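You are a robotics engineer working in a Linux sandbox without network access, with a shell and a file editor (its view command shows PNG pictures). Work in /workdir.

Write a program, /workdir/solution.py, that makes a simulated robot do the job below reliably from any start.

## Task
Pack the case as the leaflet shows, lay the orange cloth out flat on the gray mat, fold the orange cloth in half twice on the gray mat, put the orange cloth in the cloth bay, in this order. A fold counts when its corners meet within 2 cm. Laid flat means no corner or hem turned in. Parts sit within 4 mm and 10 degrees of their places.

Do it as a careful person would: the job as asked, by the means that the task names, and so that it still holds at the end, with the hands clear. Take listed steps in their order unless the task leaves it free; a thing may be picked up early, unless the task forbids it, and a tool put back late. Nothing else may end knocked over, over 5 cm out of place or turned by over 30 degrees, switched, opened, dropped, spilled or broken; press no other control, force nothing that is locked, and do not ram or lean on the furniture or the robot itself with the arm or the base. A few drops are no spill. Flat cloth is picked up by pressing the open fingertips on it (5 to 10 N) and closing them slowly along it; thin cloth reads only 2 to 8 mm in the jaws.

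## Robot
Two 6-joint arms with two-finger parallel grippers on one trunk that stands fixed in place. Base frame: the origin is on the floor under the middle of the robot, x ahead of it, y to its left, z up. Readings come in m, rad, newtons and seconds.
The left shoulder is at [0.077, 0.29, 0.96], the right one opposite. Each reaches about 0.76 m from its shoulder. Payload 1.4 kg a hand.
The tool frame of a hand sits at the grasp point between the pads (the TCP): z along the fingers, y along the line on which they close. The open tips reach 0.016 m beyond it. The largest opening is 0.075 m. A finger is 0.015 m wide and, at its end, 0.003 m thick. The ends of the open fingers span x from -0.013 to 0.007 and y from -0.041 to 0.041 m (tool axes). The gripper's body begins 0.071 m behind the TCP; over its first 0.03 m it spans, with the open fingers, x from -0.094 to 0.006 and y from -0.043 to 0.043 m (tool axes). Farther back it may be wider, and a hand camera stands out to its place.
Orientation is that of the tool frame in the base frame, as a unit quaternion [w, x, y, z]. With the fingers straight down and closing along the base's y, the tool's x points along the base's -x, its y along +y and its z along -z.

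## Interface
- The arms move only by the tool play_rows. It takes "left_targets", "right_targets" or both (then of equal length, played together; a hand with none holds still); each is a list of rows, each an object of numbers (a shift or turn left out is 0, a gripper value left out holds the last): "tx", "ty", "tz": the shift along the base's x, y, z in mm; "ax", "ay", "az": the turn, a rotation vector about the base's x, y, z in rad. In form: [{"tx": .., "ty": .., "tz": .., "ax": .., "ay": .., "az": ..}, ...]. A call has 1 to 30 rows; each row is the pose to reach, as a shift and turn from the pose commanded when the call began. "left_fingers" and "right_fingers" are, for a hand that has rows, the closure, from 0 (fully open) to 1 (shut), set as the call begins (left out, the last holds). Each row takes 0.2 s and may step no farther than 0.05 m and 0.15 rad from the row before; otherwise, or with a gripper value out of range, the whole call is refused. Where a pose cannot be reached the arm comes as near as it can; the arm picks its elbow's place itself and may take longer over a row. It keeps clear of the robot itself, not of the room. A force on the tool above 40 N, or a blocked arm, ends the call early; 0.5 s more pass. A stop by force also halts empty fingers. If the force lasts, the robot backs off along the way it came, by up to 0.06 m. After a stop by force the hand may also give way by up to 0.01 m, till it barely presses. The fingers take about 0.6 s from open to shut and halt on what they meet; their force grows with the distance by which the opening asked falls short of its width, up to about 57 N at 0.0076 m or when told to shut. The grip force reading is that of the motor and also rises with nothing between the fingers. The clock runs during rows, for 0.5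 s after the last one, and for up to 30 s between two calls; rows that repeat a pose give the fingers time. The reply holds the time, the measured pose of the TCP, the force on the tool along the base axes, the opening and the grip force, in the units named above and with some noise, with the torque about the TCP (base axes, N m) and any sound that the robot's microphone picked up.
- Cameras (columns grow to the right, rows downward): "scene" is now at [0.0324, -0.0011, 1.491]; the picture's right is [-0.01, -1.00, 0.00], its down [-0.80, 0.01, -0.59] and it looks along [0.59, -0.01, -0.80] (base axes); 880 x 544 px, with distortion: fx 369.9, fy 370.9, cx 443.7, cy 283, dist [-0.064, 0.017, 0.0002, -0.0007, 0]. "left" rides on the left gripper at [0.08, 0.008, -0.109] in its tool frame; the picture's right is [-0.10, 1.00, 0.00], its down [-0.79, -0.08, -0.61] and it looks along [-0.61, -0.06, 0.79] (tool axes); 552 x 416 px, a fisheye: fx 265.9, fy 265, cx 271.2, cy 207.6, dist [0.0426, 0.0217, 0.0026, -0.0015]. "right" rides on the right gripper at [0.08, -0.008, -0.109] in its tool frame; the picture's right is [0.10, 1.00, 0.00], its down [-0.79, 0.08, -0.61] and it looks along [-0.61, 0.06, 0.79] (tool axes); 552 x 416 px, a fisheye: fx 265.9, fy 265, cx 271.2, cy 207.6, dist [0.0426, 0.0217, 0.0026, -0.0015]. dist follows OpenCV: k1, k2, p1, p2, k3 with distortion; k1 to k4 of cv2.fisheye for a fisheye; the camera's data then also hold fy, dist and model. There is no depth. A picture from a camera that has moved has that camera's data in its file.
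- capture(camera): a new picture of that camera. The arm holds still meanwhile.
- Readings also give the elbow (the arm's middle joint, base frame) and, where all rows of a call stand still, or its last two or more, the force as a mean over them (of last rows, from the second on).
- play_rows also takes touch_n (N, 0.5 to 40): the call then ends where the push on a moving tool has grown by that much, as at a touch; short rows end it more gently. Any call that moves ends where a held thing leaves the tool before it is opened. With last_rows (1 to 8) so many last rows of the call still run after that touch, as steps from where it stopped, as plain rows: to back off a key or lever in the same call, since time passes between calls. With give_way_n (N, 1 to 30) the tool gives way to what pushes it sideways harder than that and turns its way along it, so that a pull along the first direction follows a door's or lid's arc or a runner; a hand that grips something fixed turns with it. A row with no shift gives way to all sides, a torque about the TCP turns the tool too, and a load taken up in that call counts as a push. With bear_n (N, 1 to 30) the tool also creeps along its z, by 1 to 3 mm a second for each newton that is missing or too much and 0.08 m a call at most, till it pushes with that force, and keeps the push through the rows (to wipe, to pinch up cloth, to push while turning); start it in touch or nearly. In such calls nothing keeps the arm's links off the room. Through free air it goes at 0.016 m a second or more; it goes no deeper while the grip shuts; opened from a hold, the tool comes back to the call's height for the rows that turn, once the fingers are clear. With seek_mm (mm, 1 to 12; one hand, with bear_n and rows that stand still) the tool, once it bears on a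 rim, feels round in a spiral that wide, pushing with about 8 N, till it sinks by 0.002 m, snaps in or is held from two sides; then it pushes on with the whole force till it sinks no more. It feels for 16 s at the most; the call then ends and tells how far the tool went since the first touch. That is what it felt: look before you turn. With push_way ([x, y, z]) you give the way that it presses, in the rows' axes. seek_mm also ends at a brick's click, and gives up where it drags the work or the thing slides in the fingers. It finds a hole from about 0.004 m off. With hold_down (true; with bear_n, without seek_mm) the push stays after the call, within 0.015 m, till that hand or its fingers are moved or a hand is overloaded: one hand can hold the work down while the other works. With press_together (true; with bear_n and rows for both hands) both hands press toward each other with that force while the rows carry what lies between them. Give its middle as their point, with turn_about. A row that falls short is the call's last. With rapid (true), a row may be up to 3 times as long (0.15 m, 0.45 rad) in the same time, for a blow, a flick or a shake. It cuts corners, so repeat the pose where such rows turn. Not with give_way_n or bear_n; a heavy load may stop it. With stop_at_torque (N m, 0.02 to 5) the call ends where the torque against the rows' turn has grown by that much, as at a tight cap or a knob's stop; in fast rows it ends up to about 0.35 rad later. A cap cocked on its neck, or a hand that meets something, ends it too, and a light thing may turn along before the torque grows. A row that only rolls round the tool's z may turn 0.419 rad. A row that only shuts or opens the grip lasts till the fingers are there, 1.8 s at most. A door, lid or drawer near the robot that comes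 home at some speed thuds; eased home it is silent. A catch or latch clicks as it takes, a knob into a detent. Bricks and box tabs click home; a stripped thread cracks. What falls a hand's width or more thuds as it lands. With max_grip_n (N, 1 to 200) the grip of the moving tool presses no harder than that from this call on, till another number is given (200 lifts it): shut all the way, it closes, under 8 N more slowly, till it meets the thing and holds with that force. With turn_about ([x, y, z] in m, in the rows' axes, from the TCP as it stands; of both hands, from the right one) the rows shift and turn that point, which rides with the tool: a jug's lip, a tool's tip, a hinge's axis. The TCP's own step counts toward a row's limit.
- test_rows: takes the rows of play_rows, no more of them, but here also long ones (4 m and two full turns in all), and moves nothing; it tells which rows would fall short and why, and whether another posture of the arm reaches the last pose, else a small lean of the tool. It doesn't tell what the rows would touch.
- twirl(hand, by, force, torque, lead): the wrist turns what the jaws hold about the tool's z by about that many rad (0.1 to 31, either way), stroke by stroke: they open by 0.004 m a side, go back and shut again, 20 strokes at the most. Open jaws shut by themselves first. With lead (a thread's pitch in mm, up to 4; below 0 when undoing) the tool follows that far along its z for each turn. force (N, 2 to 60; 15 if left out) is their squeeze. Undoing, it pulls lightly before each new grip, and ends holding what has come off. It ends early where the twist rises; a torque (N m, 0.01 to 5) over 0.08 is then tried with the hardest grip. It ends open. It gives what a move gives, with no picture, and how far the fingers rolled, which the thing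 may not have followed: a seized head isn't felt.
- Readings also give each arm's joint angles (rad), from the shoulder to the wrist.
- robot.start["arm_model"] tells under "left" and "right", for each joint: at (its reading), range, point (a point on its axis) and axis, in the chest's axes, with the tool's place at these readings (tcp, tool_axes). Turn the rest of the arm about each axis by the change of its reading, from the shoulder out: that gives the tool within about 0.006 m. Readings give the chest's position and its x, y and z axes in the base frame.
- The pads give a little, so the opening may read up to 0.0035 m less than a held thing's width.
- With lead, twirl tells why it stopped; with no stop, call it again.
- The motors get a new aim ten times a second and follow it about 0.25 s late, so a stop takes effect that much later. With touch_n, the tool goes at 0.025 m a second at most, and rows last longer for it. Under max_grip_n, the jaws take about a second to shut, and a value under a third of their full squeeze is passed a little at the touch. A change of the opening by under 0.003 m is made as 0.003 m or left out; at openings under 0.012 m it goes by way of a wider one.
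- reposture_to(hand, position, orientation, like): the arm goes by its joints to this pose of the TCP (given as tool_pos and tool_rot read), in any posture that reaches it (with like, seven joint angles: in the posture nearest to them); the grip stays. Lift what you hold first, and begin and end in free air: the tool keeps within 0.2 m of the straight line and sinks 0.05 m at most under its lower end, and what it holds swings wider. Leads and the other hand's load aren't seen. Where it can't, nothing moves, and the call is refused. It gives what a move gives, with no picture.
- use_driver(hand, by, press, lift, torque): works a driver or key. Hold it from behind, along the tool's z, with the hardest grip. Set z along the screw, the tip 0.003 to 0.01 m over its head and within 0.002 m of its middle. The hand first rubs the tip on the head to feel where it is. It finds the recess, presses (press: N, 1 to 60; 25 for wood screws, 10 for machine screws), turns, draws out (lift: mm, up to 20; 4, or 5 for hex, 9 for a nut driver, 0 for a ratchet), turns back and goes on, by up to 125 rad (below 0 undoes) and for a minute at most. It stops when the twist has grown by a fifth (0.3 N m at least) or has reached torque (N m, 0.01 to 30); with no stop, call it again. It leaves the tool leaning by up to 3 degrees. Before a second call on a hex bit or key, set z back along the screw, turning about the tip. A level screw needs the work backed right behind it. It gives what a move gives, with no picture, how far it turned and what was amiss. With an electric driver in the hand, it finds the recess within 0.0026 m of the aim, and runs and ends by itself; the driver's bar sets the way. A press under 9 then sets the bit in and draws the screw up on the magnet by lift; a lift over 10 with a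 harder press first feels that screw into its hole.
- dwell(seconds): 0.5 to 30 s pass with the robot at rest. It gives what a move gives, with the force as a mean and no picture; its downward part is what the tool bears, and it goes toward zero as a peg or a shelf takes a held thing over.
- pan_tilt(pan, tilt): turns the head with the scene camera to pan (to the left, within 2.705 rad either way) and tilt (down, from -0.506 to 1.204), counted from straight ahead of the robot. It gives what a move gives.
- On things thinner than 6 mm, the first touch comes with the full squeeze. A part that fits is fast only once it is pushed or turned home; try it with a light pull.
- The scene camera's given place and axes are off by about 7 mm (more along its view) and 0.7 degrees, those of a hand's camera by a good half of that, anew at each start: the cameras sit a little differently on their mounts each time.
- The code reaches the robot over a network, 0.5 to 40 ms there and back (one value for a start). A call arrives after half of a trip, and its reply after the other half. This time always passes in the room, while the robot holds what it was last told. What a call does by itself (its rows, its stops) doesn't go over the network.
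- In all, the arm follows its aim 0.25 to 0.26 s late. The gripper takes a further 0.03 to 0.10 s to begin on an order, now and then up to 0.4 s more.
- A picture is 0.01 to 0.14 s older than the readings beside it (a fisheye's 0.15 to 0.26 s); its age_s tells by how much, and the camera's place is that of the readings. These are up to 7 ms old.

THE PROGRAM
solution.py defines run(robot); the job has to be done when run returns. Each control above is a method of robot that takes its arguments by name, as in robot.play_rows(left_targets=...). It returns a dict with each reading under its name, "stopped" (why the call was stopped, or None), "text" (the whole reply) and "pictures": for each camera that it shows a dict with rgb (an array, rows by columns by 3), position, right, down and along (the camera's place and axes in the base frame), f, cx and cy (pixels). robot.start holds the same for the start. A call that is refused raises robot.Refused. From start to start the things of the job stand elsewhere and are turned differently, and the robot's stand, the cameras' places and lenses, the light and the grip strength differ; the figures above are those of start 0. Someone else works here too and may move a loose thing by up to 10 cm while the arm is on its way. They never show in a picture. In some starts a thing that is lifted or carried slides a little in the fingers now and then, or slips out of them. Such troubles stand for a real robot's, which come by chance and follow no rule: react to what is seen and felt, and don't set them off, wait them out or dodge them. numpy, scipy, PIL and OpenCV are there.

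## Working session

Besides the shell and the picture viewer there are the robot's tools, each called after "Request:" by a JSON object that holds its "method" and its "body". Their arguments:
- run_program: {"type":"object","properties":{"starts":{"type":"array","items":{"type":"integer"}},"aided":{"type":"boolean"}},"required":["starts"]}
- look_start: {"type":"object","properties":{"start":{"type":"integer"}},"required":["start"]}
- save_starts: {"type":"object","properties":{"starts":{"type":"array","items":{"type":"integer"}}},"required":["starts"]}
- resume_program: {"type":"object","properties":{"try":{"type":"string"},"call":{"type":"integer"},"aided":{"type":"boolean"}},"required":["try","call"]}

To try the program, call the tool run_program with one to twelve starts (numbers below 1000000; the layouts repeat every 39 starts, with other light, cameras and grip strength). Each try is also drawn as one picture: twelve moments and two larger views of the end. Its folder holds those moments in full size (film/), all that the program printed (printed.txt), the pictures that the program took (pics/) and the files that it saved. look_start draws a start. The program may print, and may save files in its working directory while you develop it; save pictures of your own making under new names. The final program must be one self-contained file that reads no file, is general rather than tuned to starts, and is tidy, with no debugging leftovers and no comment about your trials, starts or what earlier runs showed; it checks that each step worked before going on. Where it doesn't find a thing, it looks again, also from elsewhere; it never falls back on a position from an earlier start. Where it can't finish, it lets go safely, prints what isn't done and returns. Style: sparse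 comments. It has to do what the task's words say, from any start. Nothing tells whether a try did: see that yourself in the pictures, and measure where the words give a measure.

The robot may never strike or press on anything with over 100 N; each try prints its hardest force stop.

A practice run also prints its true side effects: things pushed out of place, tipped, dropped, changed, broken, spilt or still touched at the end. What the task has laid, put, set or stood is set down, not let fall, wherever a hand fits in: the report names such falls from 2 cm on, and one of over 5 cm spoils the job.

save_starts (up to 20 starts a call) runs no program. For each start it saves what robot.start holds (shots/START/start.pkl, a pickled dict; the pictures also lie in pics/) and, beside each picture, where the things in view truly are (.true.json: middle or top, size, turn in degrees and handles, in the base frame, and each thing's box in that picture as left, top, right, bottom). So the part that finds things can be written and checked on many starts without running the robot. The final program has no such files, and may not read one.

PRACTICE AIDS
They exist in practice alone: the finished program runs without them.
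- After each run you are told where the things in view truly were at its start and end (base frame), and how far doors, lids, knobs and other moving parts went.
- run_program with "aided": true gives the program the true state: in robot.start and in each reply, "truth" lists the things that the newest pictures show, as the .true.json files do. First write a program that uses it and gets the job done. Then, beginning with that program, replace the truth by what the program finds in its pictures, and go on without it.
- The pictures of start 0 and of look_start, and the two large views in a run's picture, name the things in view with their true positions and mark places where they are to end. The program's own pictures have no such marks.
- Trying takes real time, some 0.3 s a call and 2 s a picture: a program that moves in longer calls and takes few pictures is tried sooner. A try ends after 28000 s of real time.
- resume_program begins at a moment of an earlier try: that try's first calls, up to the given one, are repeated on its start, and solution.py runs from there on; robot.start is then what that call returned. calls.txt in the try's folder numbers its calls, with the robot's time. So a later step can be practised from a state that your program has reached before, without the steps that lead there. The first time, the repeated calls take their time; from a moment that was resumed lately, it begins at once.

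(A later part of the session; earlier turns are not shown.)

View /workdir/runs/055_start65/film.png

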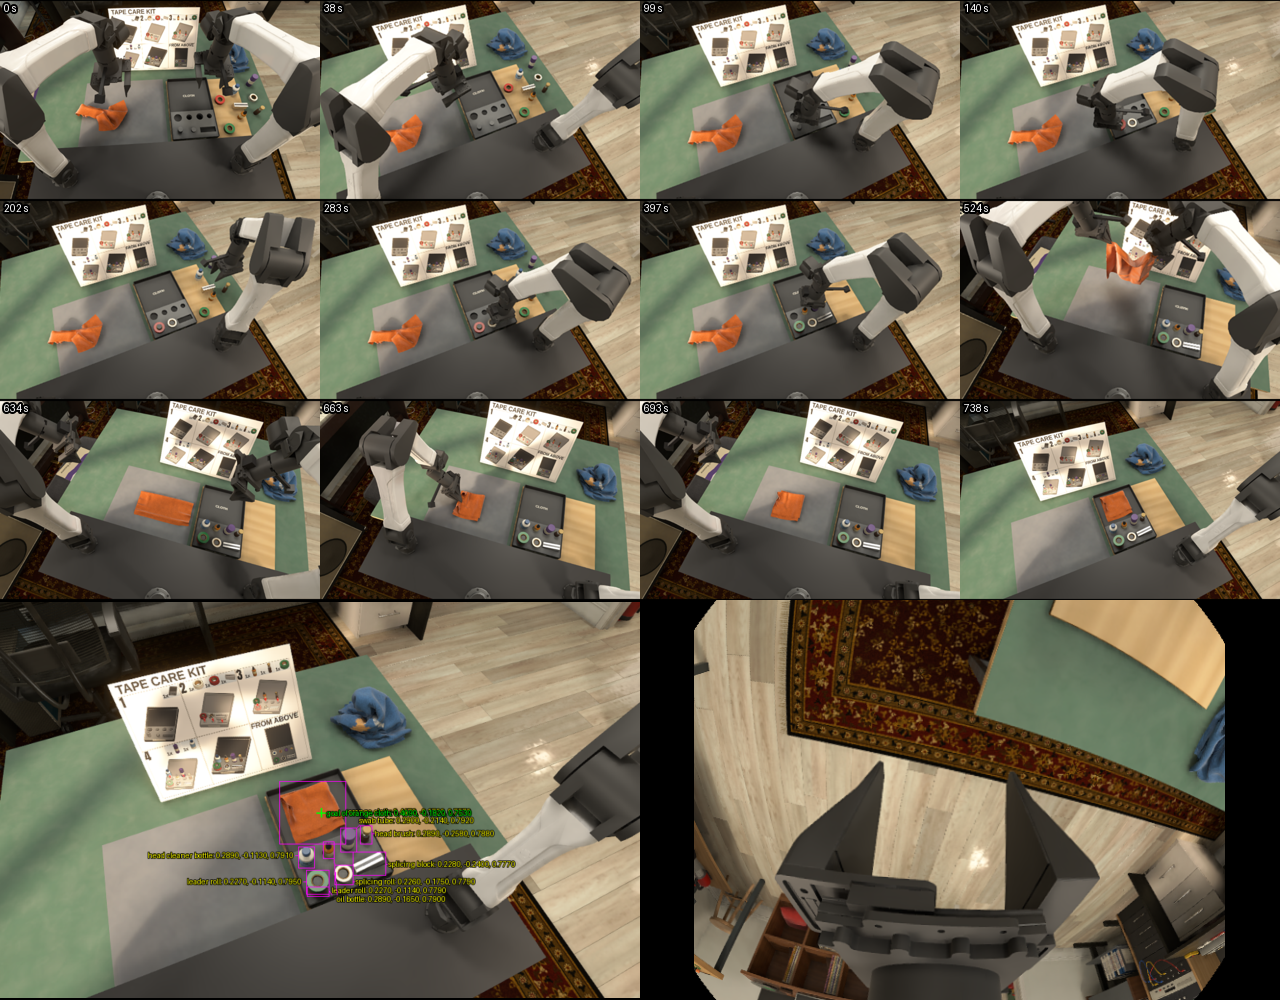

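View /workdir/runs/055_start72/film.png

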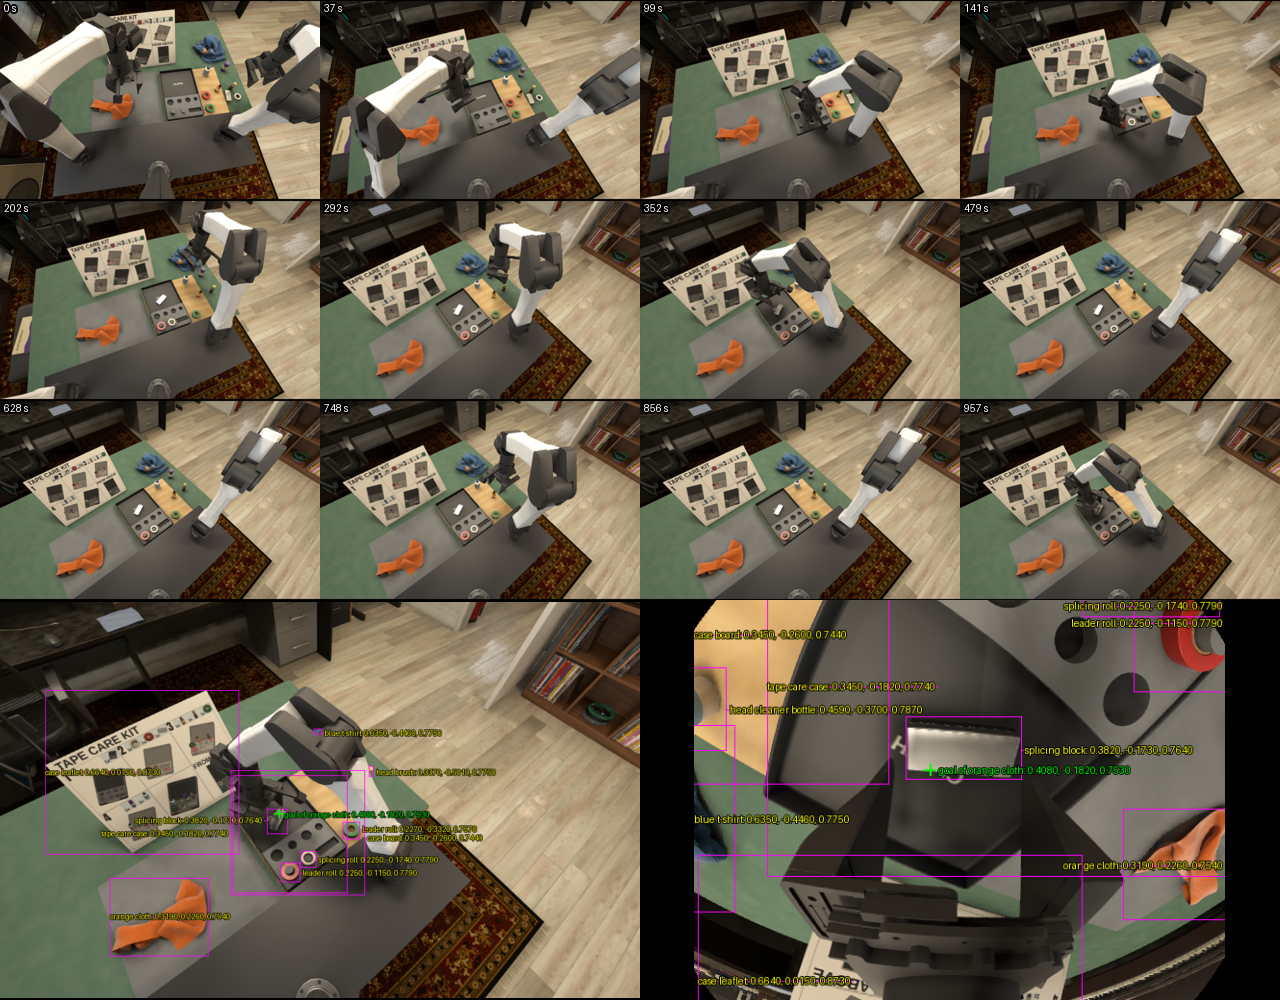

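```bash
cd /workdir && cat src/g_pack.py
```

```text
POCKET_DEPTH = 0.0173
# The leaflet's steps: part, its place in the case, its turn there, the height at which it starts to go in.
LEAFLET = [
    [("splicing roll", (*SHORT_PEG[:2], FOAM_Z), 0.0, SHORT_PEG[2]),
     ("red leader roll", (*TALL_PEG[:2], FOAM_Z), 0.0, TALL_PEG[2]),
     ("splicing block", (*SLOT, FOAM_Z - POCKET_DEPTH), np.pi / 2, FOAM_Z)],
    [("oil bottle", (*POCKETS["oil bottle"][:2], FOAM_Z - POCKET_DEPTH), 0.0, FOAM_Z),
     ("head brush", (*POCKETS["head brush"][:2], FOAM_Z - POCKET_DEPTH), 0.0, FOAM_Z),
     ("green leader roll", (*TALL_PEG[:2], FOAM_Z + 0.016), 0.0, TALL_PEG[2])],
    [("swab tube", (*POCKETS["swab tube"][:2], FOAM_Z - POCKET_DEPTH), 0.0, FOAM_Z),
     ("cleaner bottle", (*POCKETS["cleaner bottle"][:2], FOAM_Z - POCKET_DEPTH), 0.0, FOAM_Z)]]
SURE, OUTLINED, LET_GO = 0.72, 0.31, 0.002
# Where to aim beside a part's place, try after try, in mm along the tool's x and y.
TRIES = ((0, 0), (0, 0), (-1.3, 0), (1.3, 0), (-2.6, 0), (2.6, 0), (0, 1.2), (0, -1.2))


class Part:
    def __init__(self, name, place, turn, mouth):
        self.name, self.shape, self.place, self.mouth = name, SHAPES[name], pose(place, rot_z(turn)), mouth
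        self.T, self.packed = None, False

    @property
    def centre(self):
        return apply(self.T, self.shape.height / 2 * UP)

    @property
    def upright(self):
        return self.T[2, 2] > 0.8

    def body(self, T=None):
        return apply(self.T if T is None else T, self.shape.hull)


class Setback(Exception):
    """An attempt that failed and can be made again."""


class Packer:
    """Packs the parts into the case with the right arm."""

    def __init__(self, rig):
        self.rig, self.arm, self.site = rig, rig.right, rig.site
        self.steps = [[Part(*row) for row in step] for step in LEAFLET]
        self.parts = [part for step in self.steps for part in step]
        self.held, self.load, self.outline = None, None, None

    def others(self, part=None):
        return [other for other in self.parts if other is not part and other.T is not None]

    def goal(self, part):
        return self.site.poses["case"] @ part.place

    def look(self, part=None, pressing=False):
        """A picture from the hand, with what stands before the given part marked as hiding it."""
        own = [] if part is None else [part.body() if self.load is None else apply(self.arm.T, self.load)]
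        view = self.rig.look(self.arm, [other.body()[::4] for other in self.others(part)] + own, pressing)
        return self.hiding(view, part, *own) if own else view

    def hiding(self, view, part, behind):
        view = copy.copy(view)
        for body in (other.body()[::4] for other in self.others(part)):
            if norm(body.mean(0) - view.eye) < norm(behind.mean(0) - view.eye) and body[:, 2].max() > behind[:, 2].min():
                view.cover(body, 2)
        return view

    def tour(self, stops):
        views = []
        for x, y, yaw in stops:
            self.travel(self.rig.hover(self.arm, apply(self.site.poses["case"], (x, y, 0.95)), yaw), OPEN)
            views.append(self.look())
        return views

    # Finding the parts

    def adopt(self, part, views, spots):
        """Looks for the part at these spots; takes the best sighting that is sure and not inside another part."""
        taken = [other.centre for other in self.others(part)]
        for sighting in seek(views, self.site, part.shape, spots):
            if (sighting.score > SURE and sighting.fit.share > OUTLINED
                    and all(norm(sighting.centre - centre) > 0.015 for centre in taken)):
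                part.T, part.packed = sighting.T, False
                log('found', part.name, sighting.centre, 'up', sighting.T[2, 2], sighting.colour, sighting.fit.share)  # DEV
                if isinstance(part.shape, Block):
                    self.find_groove(part, views)
                return True
        return False

    @staticmethod
    def find_groove(part, views):
        flipped = part.T @ pose(part.shape.height * UP, rot([np.pi, 0, 0]))
        this, other = (part.shape.grooved(views, T) for T in (part.T, flipped))
        if (0.08 if this is None else this) < (0.08 if other is None else other):
            part.T = flipped

    def survey(self, views=None):
        """Finds the parts whose places are not known: beside the case first, then all over the table."""
        near = [(0.06, -0.21, 0.5), (-0.02, -0.25, -0.9), (-0.04, -0.26, 1.2), (-0.06, -0.17, -1.4)]
        wide = [(0.0, -0.02, 0.0), (-0.02, 0.05, 1.0), (0.05, -0.3, -1.4), (0.04, -0.12, 1.4)]
        beside, beyond = table_spots(self.site), table_spots(self.site, (-0.2, 0.16), (-0.11, 0.5))
        for stops, spots in (([], beside), (near, beside), (wide, np.vstack([beside, beyond]))):
            if stops or views:
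                views = (list(views or []) if stops is not near else []) + self.tour(stops)
                if stops is wide:
                    self.rig.park([self.arm])
                    self.rig.face(apply(self.site.poses["case"], (0, -0.1, TABLE_Z)))
                    views.append(self.rig.scene())
                for part in self.parts:
                    if part.T is None and not self.sits(part, views):
                        self.adopt(part, views, spots)
            if all(part.T is not None for part in self.parts):
                return

    def keep_track(self, view, point):
        """Forgets the places of the loose parts near this point that are no longer where they were."""
        for other in self.others():
            if not other.packed and norm(other.centre - point) < 0.14:
                colour, sight = (float(v[0]) for v in likeness([view], self.site, other.shape, other.T))
                if sight > 0.8 and colour < 0.0:
                    seen = sight_near([view], self.site, other.shape, other.T)
                    log('not as before', other.name, colour, sight, seen.colour, seen.fit.share, (seen.centre - other.centre) * 1000)  # DEV
                    if seen.fit.share < 0.45 or norm(seen.centre - other.centre) > 0.005:
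                        other.T = None

    def sits(self, part, views):
        """Whether the views show the part at its place."""
        goal = self.goal(part)
        seen = Sighting(views, self.site, part.shape, goal, spread(0.0012, 0.03), above=FOAM_Z)
        log('sits', part.name, gap(goal, seen.T) * 1000, seen.colour, seen.fit.share, seen.sight) if seen.score > 0 else 0  # DEV
        if seen.score > 0.5:
            part.T, part.packed = goal, True
        return seen.score > 0.5

    # Moving

    def travel(self, T, opening=None, then=()):
        """Straight up over all the parts, across to above the pose, and down through it and any further poses."""
        arm, rig = self.arm, self.rig
        for height in CLEAR_Z + np.arange(0.0, 0.1, 0.02):
            start, end = (lifted(P, OPEN, self.load, height) for P in (arm.T, T))
            path = rig.line(arm, [start if arm.ease(start) > -0.06 else lifted(arm.T, OPEN, self.load)], 0.025)
            across = rig.swing(arm, end if arm.ease(end) > -0.06 else lifted(T, OPEN, self.load), start=path[-1])
            if all(norm(gap(P, lifted(P, OPEN, self.load, CLEAR_Z - 0.012))) < 1e-6 for P in map(arm.true_at, across)):
                break
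        if opening is not None and opening > arm.width and norm(gap(arm.T, start)) > 0.01:
            self.checked(rig.play({arm: path}))
            path = []
        path += across + rig.line(arm, [T, *then], 0.02, across[-1])
        self.checked(rig.play({arm: path + path[-1:]}, opening))

    @staticmethod
    def checked(stopped):
        if stopped:
            raise Setback(stopped)

    def plan(self, part, barred=(), aside=False):
        """A grasp and the tool's poses to pick and to place: in the case if it can be, else at a better spot."""
        shape, planner = part.shape, Planner(self.arm, Room(self.site, [p.body()[::3] for p in self.others(part)]))
        planner.barred = list(barred)
        spins = [pose(np.zeros(3), rot_z(angle)) for angle in shape.spins]

        def spots(axes):
            return [(T := self.standing(shape, spot, rot_z(yaw) @ axes),
                     cost + 4 * (norm(T[:2, 2]) - T[:2, 2] @ unit(self.arm.base[:2] - T[:2, 3])))
                    for spot, cost in self.free_spots(part) for yaw in np.arange(12) * np.pi / 6]

        if part.upright:
            ways = (shape, plain_grasps(shape), [part.T @ spin for spin in spins])
            home = [(shifted(self.goal(part), LET_GO * UP) @ spin, 0.0) for spin in spins]
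            return (not aside and planner.carry(*ways, home)) or planner.carry(*ways, spots(np.eye(3)))
        overturned = part.T[2, 2] < -0.8
        lying = rot(np.cross(vec(0, 1, 0) if overturned else unit(part.T[2, :3] * (1, 1, 0)), UP) * np.pi / 2)
        ways = (shape, turning_grasps(shape, part.T), [part.T])
        return ((not overturned and planner.carry(*ways, spots(np.eye(3)), 1.0))
                or planner.carry(*ways, spots(lying), 1.0))

    def standing(self, shape, spot, axes):
        T = pose(spot, axes) @ pose(-shape.height / 2 * UP)
        return shifted(T, (spot[2] - apply(T, shape.hull)[:, 2].min()) * UP)

    def free_spots(self, part):
        """A few level places with room around them, each with a cost."""
        spots = table_spots(self.site, (-0.14, 0.13), (-0.36, 0.07))[::7]
        ring = ring_edge(np.zeros(3), 0.045, ANY, 12)[:, :3]
        level = np.abs(self.site.floor(spots[:, None] + ring) - spots[:, 2:]).max(1) < 0.001
        spots = spots[level & (spots[:, 2] < FOAM_Z)]
        room = np.min([np.linalg.norm((spots - other.centre)[:, :2], axis=1) for other in self.others(part)], 0)
        costs = (20 * np.maximum(0.13 - room, 0) + 1.0 * self.site.within("case", spots, CASE_HALF)
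                 + 6 * np.abs(np.linalg.norm((spots - self.arm.base)[:, :2], axis=1) - 0.35))
        order = np.argsort(costs + 100 * (room < 0.07))
        return [(spots[k], costs[k]) for k in order[apart(spots[order], 0.06, 3)]]

    def choose(self, part, aside=False):
        """A plan that the robot itself finds clear of its own body, or None."""
        barred = []
        while len(barred) < 12 and (found := self.plan(part, barred, aside)):
            blocked = [T for T in found[2:] if not self.rig.reachable(
                self.arm, self.rig.swing(self.arm, lifted(T, OPEN)) + [self.arm.joints_for(T)[0]])]
            log('plan', part.name, found[0], [np.r_[T[:3, 3], np.arccos(-T[2, 2]), np.arctan2(-T[1, 0], -T[0, 0])].round(3).tolist() for T in found[2:]], 'blocked', len(blocked))  # DEV
            if not blocked:
                return (part, *found[1:])
            barred += blocked
        return None

    def next_move(self, part):
        """The plan for this part or, where it is hemmed in, for moving a neighbour aside."""
        for other in sorted(self.others(), key=lambda other: norm(other.centre - part.centre)):
            if not other.packed and norm(other.centre - part.centre) < 0.13:
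                if move := self.choose(other, aside=other is not part):
                    return move
        part.T = None
        raise Setback("no grasp of the %s is in reach" % part.name)

    def pick(self, part, grasp, pick):
        arm, rig = self.arm, self.rig
        top, found = part.body()[:, 2].max(), False
        for height in (CLEAR_Z, top + 0.012):
            high = lifted(pick, OPEN, z=height)
            if height < CLEAR_Z:
                self.checked(rig.move(arm, [high], 0.02, rest=1))
            else:
                self.travel(high, grasp.opening)
            view, known = self.look(part), len(self.others())
            self.keep_track(view, part.centre)
            if len(self.others()) < known:
                raise Setback("a part was moved")
            seen = sight_near([view], self.site, part.shape, part.T)
            log('near', part.name, (seen.centre - part.centre) * 1000, seen.colour, seen.fit.share, seen.sight, view.located)  # DEV
            if seen.score > 0.55 and seen.sight > 0.4:
                T = aligned(seen.T, part.T, part.shape)
                part.T, pick = T, T @ inverse(part.T) @ pick
            found = found or seen.sight < 0.4 or (seen.score > 0.5 and seen.fit.share > 0.2)
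        if not found:
            part.T = None
            raise Setback("the %s is not where it was seen" % part.name)
        self.checked(rig.line_up(arm, pick, 0.0014))
        rig.hold([arm], 0.0, 2)
        log('grip', arm.width, grasp.width, arm.squeeze, gap(pick, arm.T) * 1000)  # DEV
        if not -0.006 < arm.width - grasp.width < 0.004:
            self.let_go(part, grasp.opening)
            raise Setback("the %s was not gripped" % part.name)
        held = inverse(arm.T) @ part.T
        self.keep(part, shifted(held, (0, -apply(held, apply(grasp.T, PAD))[1], 0)))
        self.anchor(part, self.look(part), part.T[2, 3])

    def keep(self, part, held):
        self.held, self.load = held, apply(held, part.shape.hull[::4])

    def anchor(self, part, view, z):
        """Learns how the part sits in the fingers, from a picture in which it rests at a known height."""
        T = view.tool @ self.held
        seen = Sighting([view], self.site, part.shape, shifted(T, (z - T[2, 3]) * UP),
                        spread((0.002, 0.002, 0.0002), (0.003, 0.003, 0.02)))
        log('anchor', part.name, gap(self.held, inverse(view.tool) @ seen.T) * 1000, seen.colour, seen.fit.share, view.located)  # DEV
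        self.keep(part, inverse(view.tool) @ seen.T)
        self.trace(part, view)

    def trace(self, part, view):
        T = view.tool @ self.held
        self.outline = placed(traced(view, part.shape.edges(T, view)), inverse(T))

    def watch(self, part, grasp, pressing=False):
        """Looks whether the part has slid in the fingers since; returns the view."""
        if self.arm.width < grasp.width - 0.007:
            self.let_go(part, OPEN)
            raise Setback("the %s slipped out" % part.name)
        view = self.look(part, pressing)
        if len(self.outline) < 14:
            self.trace(part, view)
        T, axes = view.tool @ self.held, np.kron(np.eye(2), view.tool[:3, :3])
        cov = axes @ spread((0.006, 0.0005, 0.007), (0.01, 0.15, 0.02)) @ axes.T

        def edges_of(P, _):
            return placed(self.outline, P)

        still = Fit([view], edges_of, T, 1e-6 * cov, (2,))
        log('   still', still.share, len(self.outline), view.located)  # DEV
        if still.share < 0.6 and still.expected > 12:
            slid = Fit([view], edges_of, search_pose([view], edges_of, T, cov), cov, (4, 3, 2), T, 0.3)
            log('   slid?', slid.share, gap(self.held, inverse(view.tool) @ slid.T) * 1000)  # DEV
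            if slid.share > max(still.share + 0.25, 0.55):
                self.keep(part, inverse(view.tool) @ slid.T)
        return view

    def let_go(self, part, opening):
        self.rig.hold([self.arm], opening, 2)
        self.load, part.T = None, None
        self.rig.move(self.arm, [shifted(self.arm.T, 0.015 * UP)], 0.008, free=False)
        self.rig.move(self.arm, [lifted(self.arm.T, opening)], 0.025)

    def tool_for(self, part, T, z):
        """The tool's pose that holds the part at this pose, raised or lowered to this height."""
        T = aligned(T, self.arm.T @ self.held, part.shape)
        return shifted(T, (z - T[2, 3]) * UP) @ inverse(self.held)

    def sink(self, depth, rock=0.0):
        """Goes straight on down, rocking the part about its middle if asked."""
        arm = self.arm
        low, pivot = shifted(arm.true_at(arm.aimed), -depth * UP), pose(arm.at - 0.025 * UP)
        turns = [(rock * np.cos(a), rock * np.sin(a), 0) for a in np.arange(9) * np.pi / 2] if rock else []
        self.checked(self.rig.move(arm, [low] + [pivot @ pose(np.zeros(3), rot(turn)) @ inverse(pivot) @ low
                                                 for turn in turns] + [low], 0.004, rest=1, free=False))

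    def enter(self, part, grasp, goal, may_anchor):
        """One try at the mouth of the part's place; tells whether the part went in."""
        arm, rig = self.arm, self.rig
        for _ in range(2):
            self.checked(rig.line_up(arm, self.tool_for(part, goal, part.mouth + 0.003), 0.0009))
            self.watch(part, grasp)
            miss = gap(arm.T, self.tool_for(part, goal, part.mouth + 0.003))
            log('miss', miss * 1000)  # DEV
            if norm(miss[:2]) < 0.001:
                break
        self.sink(0.01 - miss[2])
        log('pushed', gap(arm.T, self.tool_for(part, goal, part.mouth - 0.007)) * 1000, arm.force)  # DEV
        if (arm.T @ self.held)[2, 3] < part.mouth - 0.0055:
            return True
        view = self.watch(part, grasp, pressing=True)
        depth = part.mouth - (view.tool @ self.held)[2, 3]
        log('depth', depth * 1000, gap(view.tool, self.tool_for(part, goal, part.mouth)) * 1000)  # DEV
        if depth < 0.0035 and view.located and may_anchor:
            self.anchor(part, view, part.mouth)
        return depth >= 0.0035

    def seat(self, part, grasp, goal):
        """Lowers the entered part to the bottom; tells whether it got there."""
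        arm = self.arm
        self.sink((arm.true_at(arm.aimed) @ self.held)[2, 3] - goal[2, 3])
        for rock in (0.0, 0.03, 0.06):
            if rock:
                self.sink(0.003, rock)
            height = (self.watch(part, grasp, pressing=True).tool @ self.held)[2, 3] - goal[2, 3]
            log('down', height * 1000, ((arm.T @ self.held)[2, 3] - goal[2, 3]) * 1000, arm.force)  # DEV
            if height < 0.003:
                return True
        return False

    def insert(self, part, grasp, goal):
        arm = self.arm
        self.travel(shifted(goal, (part.mouth + 0.014 - goal[2, 3]) * UP) @ inverse(self.held))
        self.watch(part, grasp)
        for k, (x, y) in enumerate(TRIES):
            aim = shifted(goal, (x * unit(np.cross(arm.T[:3, 1], UP)) + y * arm.T[:3, 1]) / 1000)
            if self.enter(part, grasp, aim, k == 0) and self.seat(part, grasp, goal):
                self.let_go(part, grasp.letting_go)
                if not self.sits(part, [self.look()]):
                    raise Setback("the %s is not at its place" % part.name)
                return
            self.checked(self.rig.move(arm, [self.tool_for(part, aim, part.mouth + 0.008)], 0.008, free=False))
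        raise Setback("the %s does not go in" % part.name)

    def set_down(self, part, grasp, T):
        self.travel(shifted(T, 0.016 * UP) @ inverse(self.held))
        self.watch(part, grasp)
        self.checked(self.rig.line_up(self.arm, self.tool_for(part, T, T[2, 3] + 0.003), 0.002))
        self.sink((self.arm.T @ self.held)[2, 3] - T[2, 3] + 0.001)
        self.let_go(part, grasp.opening)
        part.T = T

    def carry(self, part, grasp, pick, place):
        """Takes the part to its place in the case or to another spot; after a setback, back to where it stood."""
        part.T = pick @ inverse(grasp.T)
        self.pick(part, grasp, pick)
        target, origin = place @ inverse(grasp.T), self.arm.T @ self.held
        try:
            if norm((target - self.goal(part))[:3, 3]) < 2 * LET_GO:
                self.insert(part, grasp, shifted(target, -LET_GO * UP))
            else:
                self.set_down(part, grasp, target)
        finally:
            if self.load is not None:
                self.set_down(part, grasp, origin)

    def pack(self, part):
        for _ in range(12):
            try:
                if any(other.T is None for other in self.parts):
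                    self.survey()
                if part.packed:
                    return
                if part.T is None:
                    raise Setback("the %s was not found" % part.name)
                self.carry(*self.next_move(part))
            except (Setback, Unfinished) as setback:
                log('SETBACK', setback)  # DEV
                print("Trying again:", setback)
                if self.load is not None:
                    break
        if not part.packed:
            raise Unfinished("the %s is not packed" % part.name)

    def strays(self):
        """Looks the packed case over; returns the parts that are missing in it and turn up elsewhere."""
        views = self.tour([(-0.04, -0.09, -0.7), (-0.04, 0.07, 0.7)])
        topmost = {tuple(part.place[:2, 3]): part for part in self.parts}.values()
        missing = [part for part in topmost
                   if not self.sits(part, [self.hiding(view, part, part.body()) for view in views])]
        log('missing', [part.name for part in missing])  # DEV
        for part in missing:
            part.T = None
        self.survey()
        for part in missing:
            if part.T is None:
                part.T = self.goal(part)
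        return [part for part in missing if not part.packed]

    def do(self, views):
        self.survey([view for view in views if getattr(view, "located", True)])
        for part in self.parts:
            self.pack(part)
        for part in self.strays():
            self.pack(part)

    def give_up(self):
        """Sets down what the hand still holds, right where it is."""
        if self.load is not None:
            body = apply(self.arm.T, self.load)
            down = (self.site.floor(body) - body[:, 2]).max() * UP
            self.rig.move(self.arm, [shifted(self.arm.T, down)], 0.008, free=False)
            self.let_go(self.parts[0], OPEN)


def aligned(T, like, shape):
    """The pose T of a part, spun about its own axis, if it is round, to lie as near as it can to another."""
    if isinstance(shape, Block):
        return T
    own = T[:3, :3].T @ like[:3, :3]
    return T @ pose(np.zeros(3), rot_z(np.arctan2(own[1, 0] - own[0, 1], own[0, 0] + own[1, 1])))
```

```bash
cd /workdir && cat src/d_parts.py src/e_find.py
```

```text
class Lathe:
    """A round part. Its profile runs from the foot outward, up and in: (height, radius, paint up to there) in mm."""

    spins = np.arange(24) * np.pi / 12

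    def __init__(self, holds, *profile):
        self.holds = np.array(holds) / 1000
        self.profile = np.array([row[:2] for row in profile], float) / 1000
        self.paints = [row[2] for row in profile[1:]]
        self.height, self.radius = self.profile.max(0)
        self.bore = self.profile[0, 1]
        steps = np.diff(self.profile, axis=0)
        self.slants = unit(steps[:, ::-1] * (-1, 1))
        areas = np.linalg.norm(steps, axis=1) * (self.profile[1:, 1] + self.profile[:-1, 1])
        areas *= [paint is not None for paint in self.paints]
        count = 160
        along = np.interp((np.arange(count) + 0.5) / count, np.r_[0, np.cumsum(areas)] / areas.sum(),
                          np.arange(len(profile)))
        band = along.astype(int)
        angle = np.arange(count) * 2.39996
        self.skin = self._around(self.profile[band] + steps[band] * (along % 1)[:, None], angle)
        self.normals = self._around(self.slants[band], angle)
        self.skin_paints = [self.paints[k] for k in band]
        rings = [row for a, b in zip(self.profile[1:-2], self.profile[2:-1])
                 for row in np.linspace(a, b, int(norm(b - a) / 0.006) + 2)]
        self.hull = np.vstack([self._around(row, np.arange(48) * np.pi / 24) for row in rings])

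    @staticmethod
    def _around(height_radius, angle):
        z, r = np.moveaxis(np.asarray(height_radius), -1, 0)
        return np.stack(np.broadcast_arrays(r * np.cos(angle), r * np.sin(angle), z), -1)

    def _inside(self, points):
        outer = self.profile[1:-1]
        r = np.hypot(points[..., 0], points[..., 1])
        limit = np.interp(points[..., 2], outer[:, 0] + 1e-7 * np.arange(len(outer)), outer[:, 1], 0, 0)
        return (r < limit - 0.0004) & (r > self.bore + 0.0004)

    def edges(self, T, view):
        """Its outline and the borders of its paints, as the view sees them at this pose."""
        eye = apply(inverse(T), view.eye)
        bearing, away = np.arctan2(eye[1], eye[0]), np.hypot(eye[0], eye[1]) + 1e-9
        edges = []
        for k, (a, b, (up, out)) in enumerate(zip(self.profile, self.profile[1:], self.slants)):
            cosine = (a[1] - up * (eye[2] - a[0]) / out) / away if out > 0.5 else 2.0
            for angle in bearing + np.arccos(cosine) * vec(-1, 1) if abs(cosine) < 0.98 else ():
                edges.append(line_edge(self._around(a, angle), self._around(b, angle), self._around((0, 1), angle),
                                       ANY, int(norm(b - a) / 0.003 + 0.5)))
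            if k:
                ring = ring_edge(a[0] * UP, a[1], ANY, int(a[1] / 0.0005))
                angle = np.arctan2(ring[:, 7], ring[:, 6])
                below, above = (np.sum(self._around(self.slants[j], angle) * unit(eye - ring[:, :3]), 1)
                                for j in (k - 1, k))
                border = self.paints[k - 1] != self.paints[k] and None not in self.paints[k - 1:k + 1]
                edges.append(ring[(below * above < 0) | (border & (np.minimum(below, above) > 0.2))])
        edges = np.vstack(edges)
        sight = edges[:, None, :3] + unit(eye - edges[:, None, :3]) * np.geomspace(0.002, 0.07, 12)[:, None]
        return placed(edges[~self._inside(sight).any(1)], T)

    def rests(self):
        """The poses in which it can rest at the origin, and the period of each about the vertical."""
        if self.bore:
            return [(np.eye(4), 0.0)]
        return [(np.eye(4), 0.0), (pose((-self.height / 2, 0, self.radius), rot([0, np.pi / 2, 0])), 2 * np.pi)]


class Block:
    """The splicing block. Its faces are mirrors: only the one that looks up has a colour of its own."""

    half, height, radius, bore, groove = vec(0.034, 0.011, 0.015), 0.030, 0.011, 0.0, 0.003
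    spins, holds = (0.0, np.pi), (0.026, 0.028)

    def __init__(self):
        middle = self.half[2] * UP
        lattice = np.mgrid[-1:1:35j, -1:1:7j, -1:1:7j].reshape(3, -1).T
        self.hull = lattice[(np.abs(lattice) > 0.99).sum(1) > 1] * self.half + middle
        faces = [(axis, side) for axis in (1, 2) for side in (-1, 1)]
        grid = np.array(list(itertools.product(np.linspace(-0.92, 0.92, 10), (-0.8, -0.5, 0.5, 0.8))))
        self.skin = np.vstack([np.insert(grid, axis, side, 1) for axis, side in faces]) * self.half + middle
        self.normals = np.repeat([side * np.eye(3)[axis] for axis, side in faces], len(grid), 0)
        self.skin_paints = ["steel"] * len(self.skin)

    def edges(self, T, view):
        axis = 1 + int(abs(T[2, 2]) > abs(T[2, 1]))
        up, across = np.eye(3)[axis] * np.sign(T[2, axis]), np.eye(3)[3 - axis]
        middle, along = self.half[2] * UP + up * self.half, vec(1, 0, 0)
        edges = []
        for side in (-1, 1):
            for out, way, count in ((across, along, 20), (along, across, 8)):
                centre = middle + side * out * self.half
                edges.append(line_edge(centre - 0.9 * way * self.half, centre + 0.9 * way * self.half, side * out,
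                                       ANY, count))
            if unit(apply(inverse(T), view.eye) - self.height * UP)[2] > 0.25:
                end = vec(0.9 * self.half[0], side * self.groove, self.height)
                edges.append(line_edge(end * (-1, 1, 1), end, (0, side, 0), BRIGHTER, 14))
        return placed(np.vstack(edges), T)

    def rests(self):
        return [(np.eye(4), np.pi), (pose((0, self.half[2], self.half[1]), rot([np.pi / 2, 0, 0])), np.pi)]

    def grooved(self, views, T):
        """How much darker than its flanks the groove shows at this pose; None if that face is in no view."""
        points = apply(T, np.stack(np.meshgrid(np.linspace(-0.028, 0.028, 15), (-0.007, 0.0, 0.007), self.height),
                                   -1)[:, :, 0])
        depths = []
        for view in views:
            pixels = view.project(points)
            if unit(view.eye - points[1, 7]) @ T[:3, 2] > 0.2:
                light = np.log(sample(view.tones(0.8), pixels)[..., 0])[:, view.sees(pixels).all(0)]
                depths += list(np.minimum(light[0], light[2]) - light[1])
        return float(np.median(depths)) if len(depths) > 6 else None


def roll(radius, paint):
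    return Lathe((11.5, 13), (0, 11, None), (0, radius, paint), (16, radius, paint), (16, 13, paint), (16, 11, "tan"))


SHAPES = {
    "splicing roll": roll(20, "white"), "red leader roll": roll(24, "red"), "green leader roll": roll(24, "green"),
    "splicing block": Block(),
    "oil bottle": Lathe((32, 35), (0, 0, None), (0, 12, None), (18, 12, "amber"), (40, 12, "cream"),
                        (44, 12, "amber"), (51, 7, "amber"), (61, 6.8, "black"), (74, 2, "black"), (74, 0, "black")),
    "head brush": Lathe((31, 33), (0, 0, None), (0, 10.3, None), (38, 10.3, "brown"), (42, 8, "brown"),
                        (53, 7, None), (70, 9.5, "tan"), (70, 0, "tan")),
    "swab tube": Lathe((40, 50), (0, 0, None), (0, 14.6, None), (23, 14.6, "purple"), (50, 14.6, "cream"),
                       (78, 14.8, "purple"), (78, 0, "purple")),
    "cleaner bottle": Lathe((36, 42), (0, 0, None), (0, 17, None), (18, 17, "white"), (48, 17, "sky"), (53, 17, "white"),
                            (61, 9.5, "white"), (76, 9.5, "blue"), (76, 0, "blue")),
}


# Colours of faces that look up, in white light: log brightness, log red/green, log blue/green; spreads of the last two.
PAINTS = {
    "amber": (5.0, 0.40, -0.72, 0.12, 0.25), "black": (4.1, 0.05, -0.08, 0.18, 0.2),
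    "blue": (4.8, -0.21, 0.26, 0.1, 0.11), "brown": (4.35, 0.28, -0.30, 0.1, 0.1),
    "cream": (5.35, 0.05, -0.12, 0.08, 0.12), "green": (4.62, -0.47, -0.39, 0.22, 0.1),
    "purple": (4.8, 0.2, 0.4, 0.1, 0.16), "red": (4.68, 0.77, -0.17, 0.24, 0.1),
    "sky": (5.2, -0.15, 0.14, 0.08, 0.08), "steel": (5.2, 0.04, -0.04, 0.09, 0.09),
    "tan": (5.0, 0.17, -0.35, 0.1, 0.1), "white": (5.35, 0.02, -0.06, 0.06, 0.07),
    "table": (4.64, -0.18, -0.155, 0.06, 0.05), "board": (5.04, 0.17, -0.315, 0.04, 0.05),
    "mat": (4.72, 0.0, 0.0, 0.035, 0.035), "case": (4.45, 0.0, 0.0, 0.035, 0.035)}
GROUNDS = ("table", "board", "mat", "case")
SIDE_LIGHT, CLUTTER = vec(-0.65, 0.04, -0.1), 0.05


def density(shade, paint, aside=0.0):
    """How likely a paint looks like this; aside runs from 0 for a face that looks up to 1 for an upright one."""
    paint, aside = np.asarray(paint, np.float32), np.asarray(aside, np.float32)
    power, volume = 0.0, 15.7
    for k, width in enumerate((0.28 + 0.14 * aside, paint[..., 3] + 0.02 * aside, paint[..., 4] + 0.03 * aside)):
        power = power + ((shade[..., k] - paint[..., k] - np.float32(SIDE_LIGHT[k]) * aside) / width) ** 2
        volume = volume * width
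    return np.exp(-0.5 * power) / volume


def shades(view, site):
    """The picture in the measures of PAINTS, balanced on the fixtures; how likely it is bare ground; and the room."""
    if view.shades is None:
        log = np.log(cv2.GaussianBlur(view.rgb.astype(np.float32), (0, 0), 0.8) + 8)
        image = np.dstack([log.mean(2), log[..., 0] - log[..., 1], log[..., 2] - log[..., 1]])
        pixels = np.dstack(np.meshgrid(np.arange(1.5, view.width, 4), np.arange(1.5, view.height, 4)))
        points, rim = view.on_plane(pixels, TABLE_Z), view.on_plane(pixels, RIM_Z)
        beyond = ~site.on_table(points)
        ground = np.select([site.within("case", rim, CASE_HALF) | site.within("case", points, CASE_HALF),
                            site.within("board", points, BOARD_HALF), site.within("mat", points, MAT_HALF)], [3, 1, 2])
        known = view.sees(pixels) & ~beyond & (apply(inverse(site.poses["case"]), points)[..., 0] < 0.18)
        cast = sample(image, pixels[known]) - np.array([PAINTS[name][:3] for name in GROUNDS])[ground[known]]
        if np.any(cast[:, 1] < 0.35):
            image -= np.median(cast[cast[:, 1] < 0.35], 0)

        def enlarged(mask):
            return cv2.resize(cv2.dilate(mask.astype(np.float32), np.ones((3, 3))), (view.width, view.height))

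        bare = sum(density(image, PAINTS[name]) * (0.01 + enlarged(ground == k)) for k, name in enumerate(GROUNDS))
        view.shades = np.dstack([image, bare / 2, enlarged(beyond)])
    return view.shades


def odds(shade, paint, aside):
    """From -1 where a pixel shows ground to 1 where it shows the paint."""
    ratio = (density(shade, paint, aside) + CLUTTER) / (shade[..., 3] + CLUTTER)
    return np.clip(np.log(ratio) / 3, -1, 1 - 0.85 * shade[..., 4])


def likeness(views, site, shape, poses, every=1, above=0.0):
    """How well the views show the shape's colours at each of the poses, and how many views' worth of it is in sight."""
    poses = np.asarray(poses, np.float32).reshape(-1, 4, 4)
    turn = poses[:, :3, :3].transpose(0, 2, 1)
    points, normals = shape.skin[::every] @ turn + poses[:, None, :3, 3], shape.normals[::every] @ turn
    paints = np.array([PAINTS[name] for name in shape.skin_paints[::every]])
    counted = (normals[..., 2] > (0.7 if isinstance(shape, Block) else -2)) & (points[..., 2] > above)
    total, sight = 0.0, 0.0
    for view in views:
        pixels = view.project(points)
        weight = np.maximum(np.sum(normals * unit(view.eye - points), -1) - 0.15, 0) * counted
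        weight *= view.sees(pixels) / (weight.sum(1, keepdims=True) + 1e-6)
        score = odds(sample(shades(view, site), pixels), paints, np.minimum(1 - normals[..., 2], 1))
        total, sight = total + np.sum(weight * score, 1), sight + weight.sum(1)
    return total / (sight + 0.3), sight


class Sighting:
    """A part's pose, fitted to its edges near a guess, and a score of how well the views bear it out."""

    def __init__(self, views, site, shape, T, cov, reaches=(4, 3, 2), search=False, above=0.0):
        middle = pose(shape.height / 2 * UP)

        def edges_of(M, view):
            edges = shape.edges(M @ inverse(middle), view)
            return edges[edges[:, 2] > above]

        start = search_pose(views, edges_of, T @ middle, cov, 1200) if search else T @ middle
        self.fit = Fit(views, edges_of, start, cov, reaches, T @ middle, 0.06)
        self.T, self.centre = self.fit.T @ inverse(middle), self.fit.T[:3, 3]
        self.colour, self.sight = (float(v[0]) for v in likeness(views, site, shape, self.T, above=above))
        self.score = min(self.colour, 0.5 + 0.2 * self.colour) + self.fit.share


def settled(site, shape, T):
    """The ways in which the part could rest near this pose, flat or tipped over an edge, each with its doubt."""
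    axis = int(np.argmax(np.abs(T[2, :3])))
    upright = axis == 2 or isinstance(shape, Block)
    up = T[:3, axis] * np.sign(T[2, axis]) if upright else unit(UP - T[2, 2] * T[:3, 2])
    centre = apply(T, shape.height / 2 * UP)
    flat = pose(centre, rot(unit(np.cross(up, UP)) * np.arccos(min(up[2], 1))) @ T[:3, :3])
    hull = apply(flat, shape.hull - shape.height / 2 * UP)
    hull = hull[hull[:, 2] < hull[:, 2].min() + 0.002]
    slants = np.mgrid[-0.44:0.45:0.04, -0.44:0.45:0.04].reshape(2, -1).T
    lifts = np.max(site.floor(hull) - hull[:, 2] - slants @ (hull - centre)[:, :2].T, 1)
    ways = []
    rests = {(lifts[k], *slants[k]) for weight in 0.003 * np.vstack([np.eye(2), -np.eye(2)])
             for k in [np.argmin(lifts + slants @ weight)]} | {(site.floor(centre) - hull[:, 2].min(), 0.0, 0.0)}
    for lift, along_x, along_y in np.unique(np.round(list(rests), 4), axis=0):
        tipped = np.hypot(along_x, along_y) > 0.01
        rest = nudged(flat, vec(0, 0, lift, along_y, -along_x, 0)) @ pose(-shape.height / 2 * UP)
        tilt = 0.05 if tipped else 0.004 if upright else 0.02
        ways.append((rest, spread((0.004, 0.004, 0.002 if tipped else 0.0005), (tilt, tilt, 0.15))))
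    return ways


def sight_near(views, site, shape, T, search=True):
    """The best sighting of a part that rests near this pose."""
    for reaches in ((4, 3), (3, 2)):
        sighting = max((Sighting(views, site, shape, *way, reaches, search) for way in settled(site, shape, T)),
                       key=lambda s: s.score)
        T, search = sighting.T, False
    return sighting


def seek(views, site, shape, spots):
    """Sightings of a part at or near these spots of the table, the best first."""
    rng = np.random.default_rng(0)
    presence, sight = 0.0, 0.3
    for view in views:
        pixels = view.project(spots + 0.014 * UP)
        shade, seen = sample(shades(view, site), pixels), view.sees(pixels)
        presence = presence + seen * np.max([odds(shade, PAINTS[p], 0.4) for p in set(shape.skin_paints)], 0)
        sight = sight + seen
    order = np.argsort(-presence / sight)
    seeds = spots[order[apart(spots[order, :2], 0.02)]]
    sightings = []
    for rest, period in shape.rests():
        def poses_of(rows):
            T = np.tile(np.eye(4), (len(rows), 1, 1))
            T[:, :3, :3] = Rotation.from_rotvec(rows[:, 2:] * UP).as_matrix()
            T[:, :2, 3] = rows[:, :2]
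            T[:, 2, 3] = site.floor(T[:, :3, 3])
            return T @ rest

        rows = np.c_[seeds[:, :2], np.zeros(len(seeds))]
        for scatter, count in ((0.012, 5000 if period else 1500), (0.005, 1200), (0.002, 800)):
            rows = np.vstack([rows, rows[rng.integers(len(rows), size=count)]
                              + rng.standard_normal((count, 3)) * scatter * (1, 1, 30 * bool(period))])
            rows[:, 2] += rng.uniform(0, period, len(rows)) * (scatter > 0.01)
            rows = rows[np.argsort(-likeness(views, site, shape, poses_of(rows), 3 if scatter > 0.004 else 1)[0])]
            ends = np.c_[rows[:, :2], np.cos(rows[:, 2:]) * 0.02, np.sin(rows[:, 2:]) * 0.02]
            rows = rows[apart(ends if period > np.pi else rows[:, :2], 0.03, 20)]
        scores = likeness(views, site, shape, poses_of(rows[:5]))[0]
        sightings += [sight_near(views, site, shape, T, False) for T in poses_of(rows[:5])[scores > 0.15]]
    sightings.sort(key=lambda sighting: -sighting.score)
    sightings += [sight_near(views, site, shape, sighting.T) for sighting in sightings[:2]]
    return sorted(sightings, key=lambda sighting: -sighting.score)


def apart(points, distance, most=40):
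    """Indices of the first points that keep this distance from all that were taken before them."""
    taken, free = [], np.ones(len(points), bool)
    while free.any() and len(taken) < most:
        taken.append(int(np.argmax(free)))
        free &= np.linalg.norm(points - points[taken[-1]], axis=1) > distance
    return taken


def table_spots(site, x=(-0.2, 0.21), y=(-0.41, -0.11)):
    spots = apply(site.poses["case"], np.mgrid[x[0]:x[1]:0.004, y[0]:y[1]:0.004, :1].reshape(3, -1).T)
    spots[:, 2] = site.floor(spots)
    return spots
```

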